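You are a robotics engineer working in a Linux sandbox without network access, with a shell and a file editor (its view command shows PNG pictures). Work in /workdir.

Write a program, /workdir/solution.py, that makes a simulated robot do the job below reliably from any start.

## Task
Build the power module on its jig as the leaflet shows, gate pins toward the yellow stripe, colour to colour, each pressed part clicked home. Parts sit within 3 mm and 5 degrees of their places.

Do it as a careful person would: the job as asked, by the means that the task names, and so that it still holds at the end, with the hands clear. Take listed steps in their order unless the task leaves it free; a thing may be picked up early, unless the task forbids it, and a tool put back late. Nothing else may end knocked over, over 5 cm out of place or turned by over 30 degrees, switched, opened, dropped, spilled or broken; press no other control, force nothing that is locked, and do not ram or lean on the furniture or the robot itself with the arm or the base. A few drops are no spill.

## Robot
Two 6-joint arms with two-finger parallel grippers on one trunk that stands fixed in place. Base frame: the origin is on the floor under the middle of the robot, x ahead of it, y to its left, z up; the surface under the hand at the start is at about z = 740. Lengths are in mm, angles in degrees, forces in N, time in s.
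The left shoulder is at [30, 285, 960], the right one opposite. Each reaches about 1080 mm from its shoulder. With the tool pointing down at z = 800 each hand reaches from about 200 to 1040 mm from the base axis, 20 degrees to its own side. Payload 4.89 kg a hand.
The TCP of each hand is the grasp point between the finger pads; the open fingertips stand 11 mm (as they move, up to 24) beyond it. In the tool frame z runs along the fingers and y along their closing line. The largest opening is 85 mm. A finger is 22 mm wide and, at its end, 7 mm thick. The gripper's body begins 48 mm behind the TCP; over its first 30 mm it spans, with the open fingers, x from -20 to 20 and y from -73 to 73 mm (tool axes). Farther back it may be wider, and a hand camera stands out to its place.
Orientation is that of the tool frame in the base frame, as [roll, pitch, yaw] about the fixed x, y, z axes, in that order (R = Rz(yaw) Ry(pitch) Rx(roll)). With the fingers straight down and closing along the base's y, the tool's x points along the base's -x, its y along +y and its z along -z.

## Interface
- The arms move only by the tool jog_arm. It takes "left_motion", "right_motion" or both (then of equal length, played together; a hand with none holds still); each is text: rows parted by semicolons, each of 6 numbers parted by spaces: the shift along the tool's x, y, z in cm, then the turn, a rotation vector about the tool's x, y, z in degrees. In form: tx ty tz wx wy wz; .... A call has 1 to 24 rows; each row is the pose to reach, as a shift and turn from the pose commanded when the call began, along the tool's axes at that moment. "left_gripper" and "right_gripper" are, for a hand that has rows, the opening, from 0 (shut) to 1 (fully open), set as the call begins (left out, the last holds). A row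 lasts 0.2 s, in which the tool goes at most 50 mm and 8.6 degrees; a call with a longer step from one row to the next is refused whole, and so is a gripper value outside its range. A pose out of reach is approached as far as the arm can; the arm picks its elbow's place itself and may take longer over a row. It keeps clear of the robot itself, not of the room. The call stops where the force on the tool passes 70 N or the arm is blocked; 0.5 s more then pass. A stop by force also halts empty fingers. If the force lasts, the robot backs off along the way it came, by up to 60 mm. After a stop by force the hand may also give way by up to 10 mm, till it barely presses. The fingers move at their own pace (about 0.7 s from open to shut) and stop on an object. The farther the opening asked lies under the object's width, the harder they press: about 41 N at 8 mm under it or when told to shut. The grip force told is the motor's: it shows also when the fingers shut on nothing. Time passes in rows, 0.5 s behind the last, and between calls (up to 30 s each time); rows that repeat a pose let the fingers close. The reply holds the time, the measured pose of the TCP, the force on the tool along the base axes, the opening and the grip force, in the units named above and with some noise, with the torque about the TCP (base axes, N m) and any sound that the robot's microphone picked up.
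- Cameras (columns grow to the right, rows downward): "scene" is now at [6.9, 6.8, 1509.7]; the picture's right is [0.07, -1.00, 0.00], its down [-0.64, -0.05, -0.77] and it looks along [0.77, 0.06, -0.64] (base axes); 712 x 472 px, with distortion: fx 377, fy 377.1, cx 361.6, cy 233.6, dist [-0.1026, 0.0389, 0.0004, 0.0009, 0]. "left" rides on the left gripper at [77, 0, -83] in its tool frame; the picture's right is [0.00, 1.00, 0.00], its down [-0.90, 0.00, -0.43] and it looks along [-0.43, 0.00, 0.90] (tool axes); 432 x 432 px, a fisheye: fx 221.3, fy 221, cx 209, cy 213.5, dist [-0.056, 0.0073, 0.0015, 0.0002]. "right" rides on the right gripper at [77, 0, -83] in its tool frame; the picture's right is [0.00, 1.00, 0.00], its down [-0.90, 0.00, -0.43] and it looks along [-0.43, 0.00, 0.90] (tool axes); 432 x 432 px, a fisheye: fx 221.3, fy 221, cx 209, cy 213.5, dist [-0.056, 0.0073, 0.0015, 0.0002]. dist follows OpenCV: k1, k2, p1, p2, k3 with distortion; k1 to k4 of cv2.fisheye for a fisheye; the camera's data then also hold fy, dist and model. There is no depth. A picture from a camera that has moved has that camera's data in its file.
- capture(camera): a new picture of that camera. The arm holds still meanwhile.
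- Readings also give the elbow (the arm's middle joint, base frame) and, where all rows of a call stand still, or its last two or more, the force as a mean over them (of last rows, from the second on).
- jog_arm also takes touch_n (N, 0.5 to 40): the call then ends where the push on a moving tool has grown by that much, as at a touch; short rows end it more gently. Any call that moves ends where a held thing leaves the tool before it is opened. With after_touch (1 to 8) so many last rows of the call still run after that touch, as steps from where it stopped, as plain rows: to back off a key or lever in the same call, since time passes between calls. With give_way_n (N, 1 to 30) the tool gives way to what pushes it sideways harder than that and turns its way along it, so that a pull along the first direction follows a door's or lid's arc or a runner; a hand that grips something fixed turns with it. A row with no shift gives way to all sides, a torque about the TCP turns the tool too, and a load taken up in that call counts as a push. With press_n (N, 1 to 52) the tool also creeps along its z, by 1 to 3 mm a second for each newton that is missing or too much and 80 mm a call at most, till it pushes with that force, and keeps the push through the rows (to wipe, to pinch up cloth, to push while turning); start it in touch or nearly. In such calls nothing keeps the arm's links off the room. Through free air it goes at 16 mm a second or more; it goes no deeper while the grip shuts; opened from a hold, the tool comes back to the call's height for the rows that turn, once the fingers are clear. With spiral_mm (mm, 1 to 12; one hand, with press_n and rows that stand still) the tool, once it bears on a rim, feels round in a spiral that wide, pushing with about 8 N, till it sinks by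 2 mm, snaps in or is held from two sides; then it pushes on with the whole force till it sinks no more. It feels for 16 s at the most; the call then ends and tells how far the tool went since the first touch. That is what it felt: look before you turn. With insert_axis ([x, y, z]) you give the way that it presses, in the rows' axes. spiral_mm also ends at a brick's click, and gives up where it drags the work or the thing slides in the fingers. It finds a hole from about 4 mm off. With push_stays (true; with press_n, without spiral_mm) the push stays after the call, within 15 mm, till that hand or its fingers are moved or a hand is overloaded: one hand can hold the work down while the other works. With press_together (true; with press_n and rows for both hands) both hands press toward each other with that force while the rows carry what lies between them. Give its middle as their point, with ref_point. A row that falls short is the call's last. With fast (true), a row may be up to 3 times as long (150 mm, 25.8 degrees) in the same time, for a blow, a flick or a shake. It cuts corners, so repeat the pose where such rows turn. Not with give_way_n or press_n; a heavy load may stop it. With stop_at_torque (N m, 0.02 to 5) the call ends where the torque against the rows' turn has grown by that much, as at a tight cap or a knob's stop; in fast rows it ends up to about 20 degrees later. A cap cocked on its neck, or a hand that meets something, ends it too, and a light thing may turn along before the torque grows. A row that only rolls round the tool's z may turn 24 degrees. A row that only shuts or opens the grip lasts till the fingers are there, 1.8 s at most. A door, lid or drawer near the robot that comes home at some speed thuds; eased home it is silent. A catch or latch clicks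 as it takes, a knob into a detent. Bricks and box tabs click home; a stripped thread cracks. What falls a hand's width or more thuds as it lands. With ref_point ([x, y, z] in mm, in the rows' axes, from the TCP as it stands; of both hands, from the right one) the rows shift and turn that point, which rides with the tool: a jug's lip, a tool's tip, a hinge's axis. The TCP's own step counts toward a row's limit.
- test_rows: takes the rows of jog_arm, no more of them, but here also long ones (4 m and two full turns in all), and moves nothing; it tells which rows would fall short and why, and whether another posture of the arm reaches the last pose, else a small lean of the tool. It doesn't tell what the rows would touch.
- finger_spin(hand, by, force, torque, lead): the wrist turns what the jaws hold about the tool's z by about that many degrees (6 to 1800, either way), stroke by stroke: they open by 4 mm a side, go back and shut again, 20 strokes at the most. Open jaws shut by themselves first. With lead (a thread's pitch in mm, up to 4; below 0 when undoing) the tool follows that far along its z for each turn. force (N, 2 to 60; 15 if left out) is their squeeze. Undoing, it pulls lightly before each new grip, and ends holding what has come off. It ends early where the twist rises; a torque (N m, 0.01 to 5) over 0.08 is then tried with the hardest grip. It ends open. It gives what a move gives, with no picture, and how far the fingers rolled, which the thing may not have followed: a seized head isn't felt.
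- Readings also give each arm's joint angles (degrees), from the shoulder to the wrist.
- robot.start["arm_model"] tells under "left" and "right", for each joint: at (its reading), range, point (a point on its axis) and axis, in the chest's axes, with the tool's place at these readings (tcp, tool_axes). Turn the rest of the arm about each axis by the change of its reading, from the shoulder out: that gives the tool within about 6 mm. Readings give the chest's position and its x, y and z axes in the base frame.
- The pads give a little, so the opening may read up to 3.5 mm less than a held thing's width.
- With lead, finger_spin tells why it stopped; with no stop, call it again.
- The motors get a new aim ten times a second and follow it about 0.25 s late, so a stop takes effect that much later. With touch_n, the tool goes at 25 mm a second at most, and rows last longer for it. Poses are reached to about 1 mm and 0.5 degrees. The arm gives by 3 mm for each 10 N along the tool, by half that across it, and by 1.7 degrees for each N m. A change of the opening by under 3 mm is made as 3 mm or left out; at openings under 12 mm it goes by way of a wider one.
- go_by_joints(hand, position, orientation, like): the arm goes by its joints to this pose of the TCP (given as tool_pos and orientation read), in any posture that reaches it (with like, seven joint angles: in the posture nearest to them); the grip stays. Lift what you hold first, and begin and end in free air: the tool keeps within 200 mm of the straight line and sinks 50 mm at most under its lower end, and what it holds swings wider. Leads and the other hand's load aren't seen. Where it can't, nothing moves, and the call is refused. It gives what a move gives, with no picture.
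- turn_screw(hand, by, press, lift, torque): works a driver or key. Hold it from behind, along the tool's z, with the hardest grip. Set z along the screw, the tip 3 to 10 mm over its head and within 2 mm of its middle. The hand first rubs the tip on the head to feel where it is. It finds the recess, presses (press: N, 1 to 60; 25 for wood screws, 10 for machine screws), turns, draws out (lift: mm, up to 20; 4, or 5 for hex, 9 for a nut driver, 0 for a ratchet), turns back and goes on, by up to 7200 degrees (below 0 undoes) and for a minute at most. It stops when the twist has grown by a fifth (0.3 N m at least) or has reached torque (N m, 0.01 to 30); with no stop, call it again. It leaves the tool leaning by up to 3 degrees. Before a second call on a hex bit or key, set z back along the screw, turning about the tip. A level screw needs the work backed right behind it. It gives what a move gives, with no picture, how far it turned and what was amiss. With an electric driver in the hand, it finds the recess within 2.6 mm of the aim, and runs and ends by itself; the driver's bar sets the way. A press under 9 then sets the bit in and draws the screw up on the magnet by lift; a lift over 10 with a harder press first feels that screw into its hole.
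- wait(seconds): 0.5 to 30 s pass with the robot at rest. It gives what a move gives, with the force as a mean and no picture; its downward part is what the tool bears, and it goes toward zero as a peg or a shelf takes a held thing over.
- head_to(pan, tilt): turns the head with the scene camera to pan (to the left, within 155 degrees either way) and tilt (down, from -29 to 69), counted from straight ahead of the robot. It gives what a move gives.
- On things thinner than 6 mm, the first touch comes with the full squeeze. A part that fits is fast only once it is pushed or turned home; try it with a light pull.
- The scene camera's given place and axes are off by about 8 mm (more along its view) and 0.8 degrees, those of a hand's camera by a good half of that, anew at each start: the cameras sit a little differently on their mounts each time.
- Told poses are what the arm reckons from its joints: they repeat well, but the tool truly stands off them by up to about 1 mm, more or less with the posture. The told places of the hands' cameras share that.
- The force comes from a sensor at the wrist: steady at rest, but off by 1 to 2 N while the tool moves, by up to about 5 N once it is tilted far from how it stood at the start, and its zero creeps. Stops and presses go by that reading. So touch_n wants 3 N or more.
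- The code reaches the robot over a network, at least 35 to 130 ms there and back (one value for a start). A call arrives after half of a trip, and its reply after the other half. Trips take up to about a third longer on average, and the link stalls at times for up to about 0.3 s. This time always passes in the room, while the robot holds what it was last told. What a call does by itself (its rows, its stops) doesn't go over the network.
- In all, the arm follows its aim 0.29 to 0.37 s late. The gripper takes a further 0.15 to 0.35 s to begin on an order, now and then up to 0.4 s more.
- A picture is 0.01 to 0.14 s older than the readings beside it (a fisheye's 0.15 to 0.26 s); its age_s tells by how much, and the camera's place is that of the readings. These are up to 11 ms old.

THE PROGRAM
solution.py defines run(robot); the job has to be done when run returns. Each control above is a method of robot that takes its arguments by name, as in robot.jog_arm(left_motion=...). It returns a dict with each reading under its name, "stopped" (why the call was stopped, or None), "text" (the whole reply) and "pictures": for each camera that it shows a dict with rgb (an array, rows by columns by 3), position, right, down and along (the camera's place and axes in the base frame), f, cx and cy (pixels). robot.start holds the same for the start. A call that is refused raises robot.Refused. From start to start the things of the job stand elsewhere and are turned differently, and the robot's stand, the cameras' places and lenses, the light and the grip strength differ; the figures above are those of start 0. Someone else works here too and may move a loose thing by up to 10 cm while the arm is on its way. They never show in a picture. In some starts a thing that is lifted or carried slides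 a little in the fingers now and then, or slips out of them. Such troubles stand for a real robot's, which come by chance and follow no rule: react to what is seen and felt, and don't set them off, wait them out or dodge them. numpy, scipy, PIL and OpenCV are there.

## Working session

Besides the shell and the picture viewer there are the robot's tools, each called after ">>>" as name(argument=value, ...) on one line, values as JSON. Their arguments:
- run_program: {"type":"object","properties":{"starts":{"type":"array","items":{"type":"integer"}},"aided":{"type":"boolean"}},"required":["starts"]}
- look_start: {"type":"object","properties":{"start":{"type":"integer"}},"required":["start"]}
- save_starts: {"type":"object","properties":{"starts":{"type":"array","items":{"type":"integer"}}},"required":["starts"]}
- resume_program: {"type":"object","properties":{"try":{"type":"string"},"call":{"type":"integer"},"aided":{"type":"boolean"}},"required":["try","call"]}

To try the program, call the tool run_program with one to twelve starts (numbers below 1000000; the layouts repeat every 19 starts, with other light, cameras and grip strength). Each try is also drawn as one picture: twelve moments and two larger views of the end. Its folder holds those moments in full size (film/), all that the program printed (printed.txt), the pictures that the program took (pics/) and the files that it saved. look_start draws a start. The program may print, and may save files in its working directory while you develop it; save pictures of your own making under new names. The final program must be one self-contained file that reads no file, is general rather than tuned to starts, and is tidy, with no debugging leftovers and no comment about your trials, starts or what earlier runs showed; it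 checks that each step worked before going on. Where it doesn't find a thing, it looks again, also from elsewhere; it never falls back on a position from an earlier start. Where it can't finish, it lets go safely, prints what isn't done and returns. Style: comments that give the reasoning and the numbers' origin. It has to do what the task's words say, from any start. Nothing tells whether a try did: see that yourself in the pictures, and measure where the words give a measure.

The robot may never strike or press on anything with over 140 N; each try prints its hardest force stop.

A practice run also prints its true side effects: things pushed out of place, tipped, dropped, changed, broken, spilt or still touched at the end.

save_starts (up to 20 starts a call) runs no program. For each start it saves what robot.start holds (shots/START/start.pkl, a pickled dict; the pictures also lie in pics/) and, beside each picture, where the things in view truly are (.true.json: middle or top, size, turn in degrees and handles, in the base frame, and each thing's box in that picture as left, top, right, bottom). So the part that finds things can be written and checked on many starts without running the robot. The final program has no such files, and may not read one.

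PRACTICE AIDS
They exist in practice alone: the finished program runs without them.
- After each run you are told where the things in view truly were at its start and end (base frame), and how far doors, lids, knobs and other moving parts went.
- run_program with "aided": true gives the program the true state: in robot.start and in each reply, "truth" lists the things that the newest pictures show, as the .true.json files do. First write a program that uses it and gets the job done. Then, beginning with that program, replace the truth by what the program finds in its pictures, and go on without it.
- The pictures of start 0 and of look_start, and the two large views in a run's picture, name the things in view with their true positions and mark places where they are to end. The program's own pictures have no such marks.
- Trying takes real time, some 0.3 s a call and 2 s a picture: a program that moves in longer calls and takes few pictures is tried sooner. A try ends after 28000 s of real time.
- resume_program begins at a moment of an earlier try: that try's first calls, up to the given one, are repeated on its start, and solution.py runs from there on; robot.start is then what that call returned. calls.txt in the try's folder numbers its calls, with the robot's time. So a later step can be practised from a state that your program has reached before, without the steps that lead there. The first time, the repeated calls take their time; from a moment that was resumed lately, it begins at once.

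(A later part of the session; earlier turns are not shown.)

>>> run_program(starts=[40,42,43,44,45,46,47,48,49,50])

```text
start 40: the program ran to its end; ended at 1890 s after 956 calls; force stops 0; side effects: none; picture: runs/026_start40/film.png
truly, at the start (base frame, mm): module baseplate middle [944.0, 327.0, 754.0], turned -119.0 degrees; case frame middle [807.0, 311.0, 749.0], turned 84.0 degrees; die substrate middle [703.0, 429.0, 758.0], turned -159.0 degrees; die substrate middle [744.0, 160.0, 758.0], turned -17.0 degrees; die substrate middle [689.0, 22.0, 758.0], turned 97.0 degrees; corner bushing middle [678.0, 290.0, 747.0], turned -63.0 degrees; corner bushing middle [707.0, -56.0, 747.0], turned 149.0 degrees; corner bushing middle [742.0, -154.0, 747.0], turned -112.0 degrees; corner bushing middle [747.0, -47.0, 747.0], turned 94.0 degrees; gate pin header middle [869.0, -497.0, 743.0], turned -51.0 degrees; gate pin header middle [713.0, -309.0, 743.0], turned 79.0 degrees; gate pin header middle [822.0, -328.0, 743.0], turned 47.0 degrees; red supply terminal middle [798.0, -133.0, 759.0], turned -94.0 degrees; blue supply terminal middle [666.0, -203.0, 759.0], turned -109.0 degrees; module lid middle [916.0, -257.0, 755.0], turned -102.0 degrees; orange lug cover middle [650.0, -413.0, 745.0], turned 136.0 degrees
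truly, at the end (base frame, mm): case frame middle [820.0, 0.0, 770.0], turned -90.0 degrees; die substrate middle [825.0, -42.0, 781.0], turned -90.0 degrees; corner bushing middle [804.0, -88.0, 772.0], turned 123.0 degrees; corner bushing middle [805.0, 88.0, 772.0], turned -24.0 degrees; corner bushing middle [837.0, 88.0, 772.0], turned 55.0 degrees; corner bushing middle [836.0, -88.0, 772.0], turned 20.0 degrees; gate pin header middle [798.0, 42.0, 782.0], turned -90.0 degrees; gate pin header middle [797.0, 0.0, 782.0], turned -90.0 degrees; gate pin header middle [797.0, -42.0, 782.0], turned 90.0 degrees; red supply terminal middle [825.0, 68.0, 788.0], turned -89.0 degrees; blue supply terminal middle [825.0, -68.0, 788.0], turned 90.0 degrees; module lid middle [826.0, 0.0, 782.0], turned -90.0 degrees; orange lug cover middle [835.0, 42.0, 795.0], turned 90.0 degrees; green lug cover middle [835.0, 0.0, 795.0], turned 90.0 degrees; yellow lug cover middle [835.0, -42.0, 795.0], turned -97.0 degrees; shorting bar middle [797.0, 0.0, 794.0], turned 90.0 degrees
dropped baseplate on purpose
dropped bushing on purpose
dropped substrate on purpose
dropped substrate on purpose
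dropped red terminal on purpose
dropped header on purpose
dropped orange cover on purpose
dropped green cover on purpose
dropped yellow cover on purpose
dropped shorting bar on purpose
The module is built.

start 42: the program ran to its end; ended at 1770 s after 869 calls; force stops 0; side effects: none; picture: runs/026_start42/film.png
truly, at the start (base frame, mm): module baseplate middle [903.0, 242.0, 754.0], turned -96.0 degrees; case frame middle [776.0, 243.0, 749.0], turned -64.0 degrees; die substrate middle [654.0, 203.0, 758.0], turned 173.0 degrees; die substrate middle [739.0, 417.0, 758.0], turned 170.0 degrees; die substrate middle [682.0, -105.0, 758.0], turned -44.0 degrees; corner bushing middle [757.0, -134.0, 747.0], turned -12.0 degrees; corner bushing middle [656.0, 80.0, 747.0], turned 61.0 degrees; corner bushing middle [873.0, 119.0, 747.0], turned 84.0 degrees; gate pin header middle [770.0, -261.0, 743.0], turned 85.0 degrees; gate pin header middle [658.0, -470.0, 743.0], turned 27.0 degrees; gate pin header middle [744.0, -92.0, 743.0], turned 168.0 degrees; red supply terminal middle [842.0, -247.0, 759.0], turned -116.0 degrees; blue supply terminal middle [762.0, -301.0, 759.0], turned -76.0 degrees; module lid middle [937.0, -335.0, 755.0], turned -66.0 degrees; orange lug cover middle [931.0, -475.0, 745.0], turned 97.0 degrees; green lug cover middle [918.0, -104.0, 745.0], turned -176.0 degrees
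truly, at the end (base frame, mm): case frame middle [821.0, -50.0, 770.0], turned -90.0 degrees; corner bushing middle [805.0, 38.0, 772.0], turned 116.0 degrees; corner bushing middle [804.0, -138.0, 772.0], turned 64.0 degrees; corner bushing middle [836.0, -138.0, 772.0], turned 74.0 degrees; gate pin header middle [798.0, -92.0, 782.0], turned 90.0 degrees; gate pin header middle [798.0, -8.0, 782.0], turned -90.0 degrees; gate pin header middle [798.0, -50.0, 782.0], turned -90.0 degrees; red supply terminal middle [825.0, 18.0, 788.0], turned 90.0 degrees; blue supply terminal middle [825.0, -118.0, 788.0], turned 90.0 degrees; module lid middle [827.0, -50.0, 782.0], turned -90.0 degrees; orange lug cover middle [835.0, -8.0, 795.0], turned 90.0 degrees; green lug cover middle [835.0, -50.0, 795.0], turned -86.0 degrees; yellow lug cover middle [835.0, -92.0, 795.0], turned -90.0 degrees; shorting bar middle [798.0, -50.0, 794.0], turned 90.0 degrees
dropped frame on purpose
dropped bushing on purpose
dropped bushing on purpose
dropped substrate on purpose
dropped orange cover on purpose
dropped green cover on purpose
dropped yellow cover on purpose
dropped shorting bar on purpose
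The module is built.

start 43: the program ran to its end; ended at 1703 s after 872 calls; force stops 0; side effects: none; picture: runs/026_start43/film.png
truly, at the start (base frame, mm): module baseplate middle [873.0, 336.0, 754.0], turned -88.0 degrees; case frame middle [787.0, 311.0, 749.0], turned -96.0 degrees; die substrate middle [810.0, 479.0, 758.0], turned 173.0 degrees; die substrate middle [735.0, 487.0, 758.0], turned -86.0 degrees; die substrate middle [689.0, -80.0, 758.0], turned 78.0 degrees; corner bushing middle [835.0, 180.0, 747.0], turned 115.0 degrees; corner bushing middle [914.0, 90.0, 747.0], turned -46.0 degrees; corner bushing middle [697.0, 306.0, 747.0], turned -144.0 degrees; corner bushing middle [631.0, 95.0, 747.0], turned 44.0 degrees; gate pin header middle [941.0, 30.0, 743.0], turned 147.0 degrees; gate pin header middle [704.0, -234.0, 743.0], turned 79.0 degrees; gate pin header middle [941.0, -242.0, 743.0], turned -71.0 degrees; red supply terminal middle [749.0, -99.0, 759.0], turned -129.0 degrees; blue supply terminal middle [667.0, -130.0, 759.0], turned -88.0 degrees; module lid middle [863.0, -282.0, 755.0], turned -85.0 degrees; orange lug cover middle [845.0, -130.0, 745.0], turned -38.0 degrees
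truly, at the end (base frame, mm): case frame middle [821.0, 50.0, 770.0], turned -90.0 degrees; corner bushing middle [836.0, -38.0, 772.0], turned 90.0 degrees; corner bushing middle [805.0, 138.0, 772.0], turned 114.0 degrees; corner bushing middle [837.0, 138.0, 772.0], turned 33.0 degrees; corner bushing middle [804.0, -38.0, 772.0], turned 25.0 degrees; gate pin header middle [798.0, 8.0, 782.0], turned -90.0 degrees; gate pin header middle [798.0, 50.0, 782.0], turned -90.0 degrees; gate pin header middle [798.0, 92.0, 782.0], turned -90.0 degrees; red supply terminal middle [825.0, 118.0, 788.0], turned -90.0 degrees; blue supply terminal middle [825.0, -18.0, 788.0], turned 90.0 degrees; module lid middle [827.0, 50.0, 782.0], turned -90.0 degrees; orange lug cover middle [835.0, 92.0, 795.0], turned -90.0 degrees; green lug cover middle [835.0, 50.0, 795.0], turned 90.0 degrees; yellow lug cover middle [835.0, 8.0, 795.0], turned -89.0 degrees; shorting bar middle [798.0, 50.0, 794.0], turned -90.0 degrees
dropped baseplate on purpose
dropped bushing on purpose
dropped substrate on purpose
dropped substrate on purpose
dropped red terminal on purpose
dropped lid on purpose
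dropped orange cover on purpose
dropped green cover on purpose
dropped shorting bar on purpose
The module is built.

start 44: the program ran to its end; ended at 439 s after 176 calls; force stops 0; side effects: none; picture: runs/026_start44/film.png
truly, at the start (base frame, mm): module baseplate middle [901.0, 368.0, 754.0], turned -107.0 degrees; case frame middle [800.0, 390.0, 749.0], turned -90.0 degrees; die substrate middle [773.0, 554.0, 758.0], turned 138.0 degrees; die substrate middle [929.0, 127.0, 758.0], turned -76.0 degrees; die substrate middle [651.0, 354.0, 758.0], turned 13.0 degrees; corner bushing middle [743.0, 39.0, 747.0], turned 13.0 degrees; corner bushing middle [680.0, -178.0, 747.0], turned -24.0 degrees; corner bushing middle [738.0, 300.0, 747.0], turned 148.0 degrees; corner bushing middle [678.0, -7.0, 747.0], turned -113.0 degrees; gate pin header middle [726.0, 189.0, 743.0], turned -88.0 degrees; gate pin header middle [738.0, -253.0, 743.0], turned 150.0 degrees; gate pin header middle [694.0, -101.0, 743.0], turned 146.0 degrees; red supply terminal middle [789.0, -114.0, 759.0], turned -114.0 degrees; blue supply terminal middle [779.0, -59.0, 759.0], turned -62.0 degrees; module lid middle [909.0, -65.0, 755.0], turned -95.0 degrees; orange lug cover middle [844.0, -89.0, 745.0], turned -71.0 degrees
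truly, at the end (base frame, mm): module baseplate middle [828.0, 104.0, 776.0], turned 90.0 degrees; case frame middle [800.0, 390.0, 749.0], turned -90.0 degrees; die substrate middle [773.0, 554.0, 758.0], turned 138.0 degrees; die substrate middle [929.0, 127.0, 758.0], turned -76.0 degrees; die substrate middle [651.0, 354.0, 758.0], turned 13.0 degrees; corner bushing middle [743.0, 39.0, 747.0], turned 13.0 degrees; corner bushing middle [680.0, -178.0, 747.0], turned -24.0 degrees; corner bushing middle [738.0, 300.0, 747.0], turned 148.0 degrees; corner bushing middle [678.0, -7.0, 747.0], turned -113.0 degrees; gate pin header middle [726.0, 189.0, 743.0], turned -88.0 degrees; gate pin header middle [738.0, -253.0, 743.0], turned 150.0 degrees; gate pin header middle [694.0, -101.0, 743.0], turned 146.0 degrees; red supply terminal middle [789.0, -114.0, 759.0], turned -114.0 degrees; blue supply terminal middle [779.0, -59.0, 759.0], turned -62.0 degrees; module lid middle [909.0, -65.0, 755.0], turned -95.0 degrees; orange lug cover middle [844.0, -89.0, 745.0], turned -71.0 degrees
the baseplate slipped out of the fingers
the baseplate slipped out of the fingers
no way was found to take the baseplate
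no way was found to take the baseplate
no way was found to take the baseplate
no way was found to take the baseplate
no way was found to take the baseplate
no way was found to take the baseplate
no way was found to take the baseplate
no way was found to take the baseplate
no way was found to take the baseplate
no way was found to take the baseplate
no way was found to take the baseplate
no way was found to take the baseplate
no way was found to take the baseplate
no way was found to take the baseplate
Stopped: the baseplate could not be fitted. Not fitted: baseplate, frame, bushing, bushing, bushing, bushing, substrate, substrate, substrate, red terminal, blue terminal, header, header, header, lid, orange cover, green cover, yellow cover, shorting bar

start 45: the program ran to its end; ended at 1037 s after 419 calls; force stops 0; side effects: none; picture: runs/026_start45/film.png
truly, at the start (base frame, mm): module baseplate middle [943.0, 335.0, 754.0], turned -92.0 degrees; case frame middle [780.0, 362.0, 749.0], turned 81.0 degrees; die substrate middle [647.0, 469.0, 758.0], turned -175.0 degrees; die substrate middle [941.0, 180.0, 758.0], turned -65.0 degrees; die substrate middle [915.0, 75.0, 758.0], turned -5.0 degrees; corner bushing middle [752.0, 185.0, 747.0], turned 68.0 degrees; corner bushing middle [946.0, 19.0, 747.0], turned -102.0 degrees; corner bushing middle [699.0, -18.0, 747.0], turned 111.0 degrees; corner bushing middle [675.0, -229.0, 747.0], turned 35.0 degrees; gate pin header middle [856.0, -277.0, 743.0], turned 56.0 degrees; gate pin header middle [703.0, 103.0, 743.0], turned 129.0 degrees; gate pin header middle [851.0, -122.0, 743.0], turned -73.0 degrees; red supply terminal middle [694.0, -100.0, 759.0], turned -117.0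 degrees; blue supply terminal middle [851.0, -199.0, 759.0], turned -126.0 degrees; module lid middle [957.0, -199.0, 755.0], turned -121.0 degrees; orange lug cover middle [894.0, -64.0, 745.0], turned -25.0 degrees
truly, at the end (base frame, mm): module baseplate middle [820.0, 50.0, 760.0], turned 90.0 degrees; case frame middle [820.0, 50.0, 770.0], turned -90.0 degrees; die substrate middle [647.0, 469.0, 758.0], turned -175.0 degrees; die substrate middle [941.0, 180.0, 758.0], turned -65.0 degrees; die substrate middle [915.0, 75.0, 758.0], turned -5.0 degrees; corner bushing middle [815.0, 3.0, 770.0], turned 91.0 degrees; corner bushing middle [836.0, 138.0, 772.0], turned 145.0 degrees; corner bushing middle [804.0, 138.0, 772.0], turned 155.0 degrees; corner bushing middle [804.0, -38.0, 772.0], turned 103.0 degrees; gate pin header middle [856.0, -277.0, 743.0], turned 56.0 degrees; gate pin header middle [703.0, 103.0, 743.0], turned 129.0 degrees; gate pin header middle [851.0, -122.0, 743.0], turned -73.0 degrees; red supply terminal middle [694.0, -100.0, 759.0], turned -117.0 degrees; blue supply terminal middle [851.0, -199.0, 759.0], turned -126.0 degrees; module lid middle [957.0, -199.0, 755.0], turned -121.0 degrees; orange lug cover middle [894.0, -64.0, 745.0], turned -25.0 degrees
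dropped frame on purpose
dropped bushing on purpose
dropped bushing on purpose
no way was found to take the bushing
no way was found to take the bushing
no way was found to take the bushing
no way was found to take the bushing
no way was found to take the bushing
no way was found to take the bushing
no way was found to take the bushing
no way was found to take the bushing
no way was found to take the bushing
no way was found to take the bushing
no way was found to take the bushing
no way was found to take the bushing
no way was found to take the bushing
Stopped: the bushing could not be fitted. Not fitted: bushing, substrate, substrate, substrate, red terminal, blue terminal, header, header, header, lid, orange cover, green cover, yellow cover, shorting bar

start 46: the program ran to its end; ended at 1697 s after 824 calls; force stops 0; side effects: none; picture: runs/026_start46/film.png
truly, at the start (base frame, mm): module baseplate middle [915.0, 438.0, 754.0], turned -91.0 degrees; case frame middle [824.0, 410.0, 749.0], turned -93.0 degrees; die substrate middle [716.0, 568.0, 758.0], turned 134.0 degrees; die substrate middle [740.0, 488.0, 758.0], turned -48.0 degrees; die substrate middle [787.0, 219.0, 758.0], turned -7.0 degrees; corner bushing middle [715.0, 264.0, 747.0], turned 164.0 degrees; corner bushing middle [732.0, 138.0, 747.0], turned 166.0 degrees; gate pin header middle [779.0, -110.0, 743.0], turned 92.0 degrees; gate pin header middle [759.0, 15.0, 743.0], turned -60.0 degrees; gate pin header middle [832.0, -142.0, 743.0], turned 61.0 degrees; red supply terminal middle [823.0, -93.0, 759.0], turned -82.0 degrees; blue supply terminal middle [772.0, -162.0, 759.0], turned -65.0 degrees; module lid middle [907.0, -202.0, 755.0],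 turned -87.0 degrees; orange lug cover middle [726.0, -157.0, 745.0], turned 49.0 degrees; green lug cover middle [846.0, -247.0, 745.0], turned 159.0 degrees; yellow lug cover middle [772.0, 142.0, 745.0], turned -28.0 degrees
truly, at the end (base frame, mm): case frame middle [871.0, 100.0, 770.0], turned -90.0 degrees; die substrate middle [875.0, 141.0, 781.0], turned -90.0 degrees; die substrate middle [876.0, 100.0, 781.0], turned -90.0 degrees; die substrate middle [875.0, 58.0, 782.0], turned -90.0 degrees; corner bushing middle [855.0, 12.0, 772.0], turned 35.0 degrees; corner bushing middle [855.0, 188.0, 772.0], turned -33.0 degrees; corner bushing middle [887.0, 12.0, 772.0], turned -108.0 degrees; gate pin header middle [821.0, 33.0, 763.0], turned -19.0 degrees; gate pin header middle [848.0, 142.0, 782.0], turned 90.0 degrees; gate pin header middle [848.0, 100.0, 782.0], turned -90.0 degrees; red supply terminal middle [875.0, 168.0, 788.0], turned -90.0 degrees; blue supply terminal middle [875.0, 32.0, 788.0], turned -90.0 degrees; module lid middle [907.0, -202.0, 755.0], turned -87.0 degrees; orange lug cover middle [726.0, -157.0, 745.0], turned 49.0 degrees; green lug cover middle [846.0, -247.0, 745.0], turned 159.0 degrees; yellow lug cover middle [772.0, 142.0, 745.0], turned -28.0 degrees
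dropped frame on purpose
the bushing slipped out of the fingers
the fingers did not get hold of the bushing as they should
the bushing slipped out of the fingers
dropped bushing on purpose
dropped red terminal on purpose
dropped header on purpose
dropped header on purpose
Stopped: a header is nowhere to be seen. Not fitted: header, lid, orange cover, green cover, yellow cover, shorting bar

start 47: the program ran to its end; ended at 1458 s after 696 calls; force stops 0; side effects: none; picture: runs/026_start47/film.png
truly, at the start (base frame, mm): module baseplate middle [928.0, 373.0, 754.0], turned -61.0 degrees; case frame middle [760.0, 313.0, 749.0], turned -80.0 degrees; die substrate middle [669.0, 277.0, 758.0], turned 15.0 degrees; die substrate middle [930.0, 522.0, 758.0], turned -161.0 degrees; die substrate middle [734.0, 82.0, 758.0], turned 14.0 degrees; corner bushing middle [699.0, -38.0, 747.0], turned 131.0 degrees; corner bushing middle [652.0, 404.0, 747.0], turned 89.0 degrees; corner bushing middle [861.0, 222.0, 747.0], turned -105.0 degrees; corner bushing middle [639.0, 9.0, 747.0], turned 89.0 degrees; gate pin header middle [660.0, 194.0, 743.0], turned 51.0 degrees; gate pin header middle [703.0, 24.0, 743.0], turned -92.0 degrees; red supply terminal middle [660.0, -113.0, 759.0], turned -78.0 degrees; blue supply terminal middle [800.0, -79.0, 759.0], turned -74.0 degrees; module lid middle [926.0, -215.0, 755.0], turned -92.0 degrees; orange lug cover middle [862.0, -155.0, 745.0], turned -162.0 degrees; green lug cover middle [791.0, -147.0, 745.0], turned 79.0 degrees
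truly, at the end (base frame, mm): module baseplate middle [820.0, 50.0, 760.0], turned 90.0 degrees; case frame middle [820.0, 50.0, 770.0], turned -90.0 degrees; die substrate middle [825.0, 50.0, 781.0], turned -90.0 degrees; die substrate middle [824.0, 8.0, 781.0], turned -90.0 degrees; die substrate middle [825.0, 92.0, 781.0], turned -90.0 degrees; corner bushing middle [836.0, 138.0, 772.0], turned 34.0 degrees; corner bushing middle [836.0, -38.0, 772.0], turned 144.0 degrees; corner bushing middle [804.0, 138.0, 772.0], turned -25.0 degrees; corner bushing middle [804.0, -38.0, 772.0], turned 154.0 degrees; gate pin header middle [797.0, 50.0, 782.0], turned -90.0 degrees; gate pin header middle [797.0, 8.0, 782.0], turned -90.0 degrees; gate pin header middle [797.0, 92.0, 782.0], turned 90.0 degrees; red supply terminal middle [825.0, 118.0, 788.0], turned 90.0 degrees; blue supply terminal middle [825.0, -18.0, 788.0], turned 90.0 degrees; module lid middle [894.0, -51.0, 749.0], turned -97.0 degrees; orange lug cover middle [862.0, -155.0, 745.0], turned -162.0 degrees
dropped substrate on purpose
dropped blue terminal on purpose
the header has to be pushed into the open first
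dropped lid on purpose
no way was found to take the lid
the lid has to be pushed into the open first
the lid has to be pushed into the open first
the lid has to be pushed into the open first
the lid has to be pushed into the open first
the lid has to be pushed into the open first
the lid has to be pushed into the open first
the lid has to be pushed into the open first
the lid has to be pushed into the open first
the lid has to be pushed into the open first
the lid has to be pushed into the open first
the lid has to be pushed into the open first
the lid has to be pushed into the open first
the lid has to be pushed into the open first
the lid has to be pushed into the open first
Stopped: the lid could not be fitted. Not fitted: lid, orange cover, green cover, yellow cover, shorting bar

start 48: the program ran to its end; ended at 2849 s after 1223 calls; force stops 0; side effects: none; picture: runs/026_start48/film.png
truly, at the start (base frame, mm): module baseplate middle [957.0, 349.0, 754.0], turned -97.0 degrees; case frame middle [858.0, 353.0, 749.0], turned -84.0 degrees; die substrate middle [687.0, 439.0, 758.0], turned 47.0 degrees; die substrate middle [698.0, 368.0, 758.0], turned -115.0 degrees; die substrate middle [740.0, 254.0, 758.0], turned 2.0 degrees; corner bushing middle [676.0, 256.0, 747.0], turned 178.0 degrees; corner bushing middle [751.0, 102.0, 747.0], turned 49.0 degrees; corner bushing middle [798.0, 105.0, 747.0], turned 36.0 degrees; corner bushing middle [831.0, -290.0, 747.0], turned 33.0 degrees; gate pin header middle [961.0, 102.0, 743.0], turned -75.0 degrees; gate pin header middle [948.0, -419.0, 743.0], turned 169.0 degrees; gate pin header middle [786.0, 9.0, 743.0], turned 62.0 degrees; red supply terminal middle [940.0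, -95.0, 759.0], turned -78.0 degrees; blue supply terminal middle [879.0, -162.0, 759.0], turned -112.0 degrees; module lid middle [1007.0, -254.0, 755.0], turned -101.0 degrees; orange lug cover middle [936.0, -166.0, 745.0], turned -20.0 degrees
truly, at the end (base frame, mm): case frame middle [870.0, 50.0, 770.0], turned -90.0 degrees; corner bushing middle [887.0, -38.0, 772.0], turned 64.0 degrees; corner bushing middle [854.0, 138.0, 772.0], turned 30.0 degrees; corner bushing middle [855.0, -38.0, 772.0], turned -144.0 degrees; gate pin header middle [848.0, 8.0, 782.0], turned -90.0 degrees; gate pin header middle [847.0, 50.0, 782.0], turned -90.0 degrees; gate pin header middle [847.0, 92.0, 782.0], turned -90.0 degrees; red supply terminal middle [875.0, 118.0, 788.0], turned 91.0 degrees; blue supply terminal middle [875.0, -18.0, 788.0], turned 90.0 degrees; module lid middle [876.0, 50.0, 782.0], turned -90.0 degrees; orange lug cover middle [885.0, 92.0, 795.0], turned -89.0 degrees; green lug cover middle [885.0, 50.0, 795.0], turned 90.0 degrees; yellow lug cover middle [885.0, 8.0, 795.0], turned 90.0 degrees; shorting bar middle [864.0, 22.0, 791.0], turned -97.0 degrees
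dropped baseplate on purpose
dropped frame on purpose
dropped bushing on purpose
dropped substrate on purpose
dropped blue terminal on purpose
dropped header on purpose
the lid does not lie as it seemed to
dropped lid on purpose
dropped orange cover on purpose
dropped yellow cover on purpose
dropped shorting bar on purpose
the shorting bar has to be pushed into the open first
the shorting bar has to be pushed into the open first
the shorting bar has to be pushed into the open first
the shorting bar has to be pushed into the open first
the shorting bar has to be pushed into the open first
the shorting bar has to be pushed into the open first
the shorting bar has to be pushed into the open first
the shorting bar has to be pushed into the open first
the shorting bar has to be pushed into the open first
the shorting bar has to be pushed into the open first
the shorting bar has to be pushed into the open first
the shorting bar has to be pushed into the open first
the shorting bar has to be pushed into the open first
the shorting bar has to be pushed into the open first
the shorting bar has to be pushed into the open first
Stopped: the shorting bar could not be fitted. Not fitted: shorting bar

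start 49: the program ran to its end; ended at 720 s after 289 calls; force stops 0; side effects: none; picture: runs/026_start49/film.png
truly, at the start (base frame, mm): module baseplate middle [902.0, 272.0, 754.0], turned -106.0 degrees; case frame middle [785.0, 228.0, 749.0], turned -89.0 degrees; die substrate middle [682.0, 82.0, 758.0], turned 39.0 degrees; die substrate middle [686.0, 251.0, 758.0], turned 142.0 degrees; die substrate middle [879.0, 456.0, 758.0], turned 78.0 degrees; corner bushing middle [737.0, -59.0, 747.0], turned 153.0 degrees; corner bushing middle [744.0, -10.0, 747.0], turned -47.0 degrees; corner bushing middle [840.0, -302.0, 747.0], turned -95.0 degrees; gate pin header middle [817.0, -233.0, 743.0], turned -143.0 degrees; gate pin header middle [682.0, -403.0, 743.0], turned -22.0 degrees; gate pin header middle [769.0, -247.0, 743.0], turned -39.0 degrees; red supply terminal middle [736.0, -120.0, 759.0], turned -90.0 degrees; blue supply terminal middle [762.0, -184.0, 759.0], turned -89.0 degrees; module lid middle [907.0, -295.0, 755.0], turned -107.0 degrees; orange lug cover middle [990.0, -249.0, 745.0], turned 2.0 degrees; green lug cover middle [723.0, -266.0, 745.0], turned -66.0 degrees
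truly, at the end (base frame, mm): module baseplate middle [820.0, 0.0, 760.0], turned 90.0 degrees; case frame middle [820.0, 0.0, 770.0], turned -90.0 degrees; die substrate middle [682.0, 82.0, 758.0], turned 39.0 degrees; die substrate middle [686.0, 251.0, 758.0], turned 142.0 degrees; die substrate middle [879.0, 456.0, 758.0], turned 78.0 degrees; corner bushing middle [737.0, -59.0, 747.0], turned 153.0 degrees; corner bushing middle [928.0, -129.0, 747.0], turned 171.0 degrees; corner bushing middle [744.0, -10.0, 747.0], turned -47.0 degrees; corner bushing middle [840.0, -302.0, 747.0], turned -95.0 degrees; gate pin header middle [817.0, -233.0, 743.0], turned -143.0 degrees; gate pin header middle [682.0, -403.0, 743.0], turned -22.0 degrees; gate pin header middle [769.0, -247.0, 743.0], turned -39.0 degrees; red supply terminal middle [736.0, -120.0, 759.0], turned -90.0 degrees; blue supply terminal middle [762.0, -184.0, 759.0], turned -89.0 degrees; module lid middle [907.0, -295.0, 755.0], turned -107.0 degrees; orange lug cover middle [990.0, -249.0, 745.0], turned 2.0 degrees
dropped frame on purpose
Stopped: a frame is nowhere to be seen. Not fitted: frame, bushing, bushing, bushing, bushing, substrate, substrate, substrate, red terminal, blue terminal, header, header, header, lid, orange cover, green cover, yellow cover, shorting bar

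start 50: the program ran to its end; ended at 1697 s after 912 calls; force stops 0; side effects: none; picture: runs/026_start50/film.png
truly, at the start (base frame, mm): module baseplate middle [971.0, 392.0, 754.0], turned -103.0 degrees; case frame middle [842.0, 416.0, 749.0], turned -90.0 degrees; die substrate middle [751.0, 403.0, 758.0], turned 114.0 degrees; die substrate middle [915.0, 562.0, 758.0], turned 136.0 degrees; die substrate middle [776.0, 248.0, 758.0], turned -127.0 degrees; corner bushing middle [729.0, 326.0, 747.0], turned 130.0 degrees; corner bushing middle [682.0, 472.0, 747.0], turned -101.0 degrees; corner bushing middle [704.0, -140.0, 747.0], turned -173.0 degrees; gate pin header middle [839.0, -188.0, 743.0], turned -6.0 degrees; gate pin header middle [665.0, -30.0, 743.0], turned 102.0 degrees; gate pin header middle [722.0, -238.0, 743.0], turned 138.0 degrees; red supply terminal middle [880.0, -62.0, 759.0], turned -71.0 degrees; blue supply terminal middle [792.0, -61.0, 759.0], turned -84.0 degrees; module lid middle [982.0, -152.0, 755.0], turned -76.0 degrees; orange lug cover middle [849.0, -262.0, 745.0], turned 62.0 degrees; green lug cover middle [803.0, -97.0, 745.0], turned 97.0 degrees
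truly, at the end (base frame, mm): case frame middle [870.0, 149.0, 770.0], turned -90.0 degrees; corner bushing middle [854.0, 237.0, 772.0], turned 1.0 degrees; corner bushing middle [886.0, 61.0, 772.0], turned 89.0 degrees; corner bushing middle [854.0, 61.0, 772.0], turned 55.0 degrees; corner bushing middle [886.0, 237.0, 772.0], turned 29.0 degrees; gate pin header middle [847.0, 107.0, 782.0], turned -90.0 degrees; gate pin header middle [847.0, 149.0, 782.0], turned -90.0 degrees; gate pin header middle [847.0, 191.0, 782.0], turned -90.0 degrees; red supply terminal middle [875.0, 217.0, 788.0], turned 90.0 degrees; blue supply terminal middle [875.0, 81.0, 788.0], turned 90.0 degrees; module lid middle [876.0, 149.0, 782.0], turned -90.0 degrees; orange lug cover middle [885.0, 191.0, 795.0], turned -90.0 degrees; green lug cover middle [885.0, 149.0, 795.0], turned 90.0 degrees; yellow lug cover middle [885.0, 107.0, 795.0], turned 90.0 degrees; shorting bar middle [847.0, 149.0, 794.0], turned -90.0 degrees
dropped frame on purpose
dropped bushing on purpose
dropped bushing on purpose
the substrate is no longer where it was
the substrate is no longer where it was
dropped red terminal on purpose
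dropped lid on purpose
dropped orange cover on purpose
dropped green cover on purpose
the yellow cover slipped out of the fingers
dropped shorting bar on purpose
The module is built.
```

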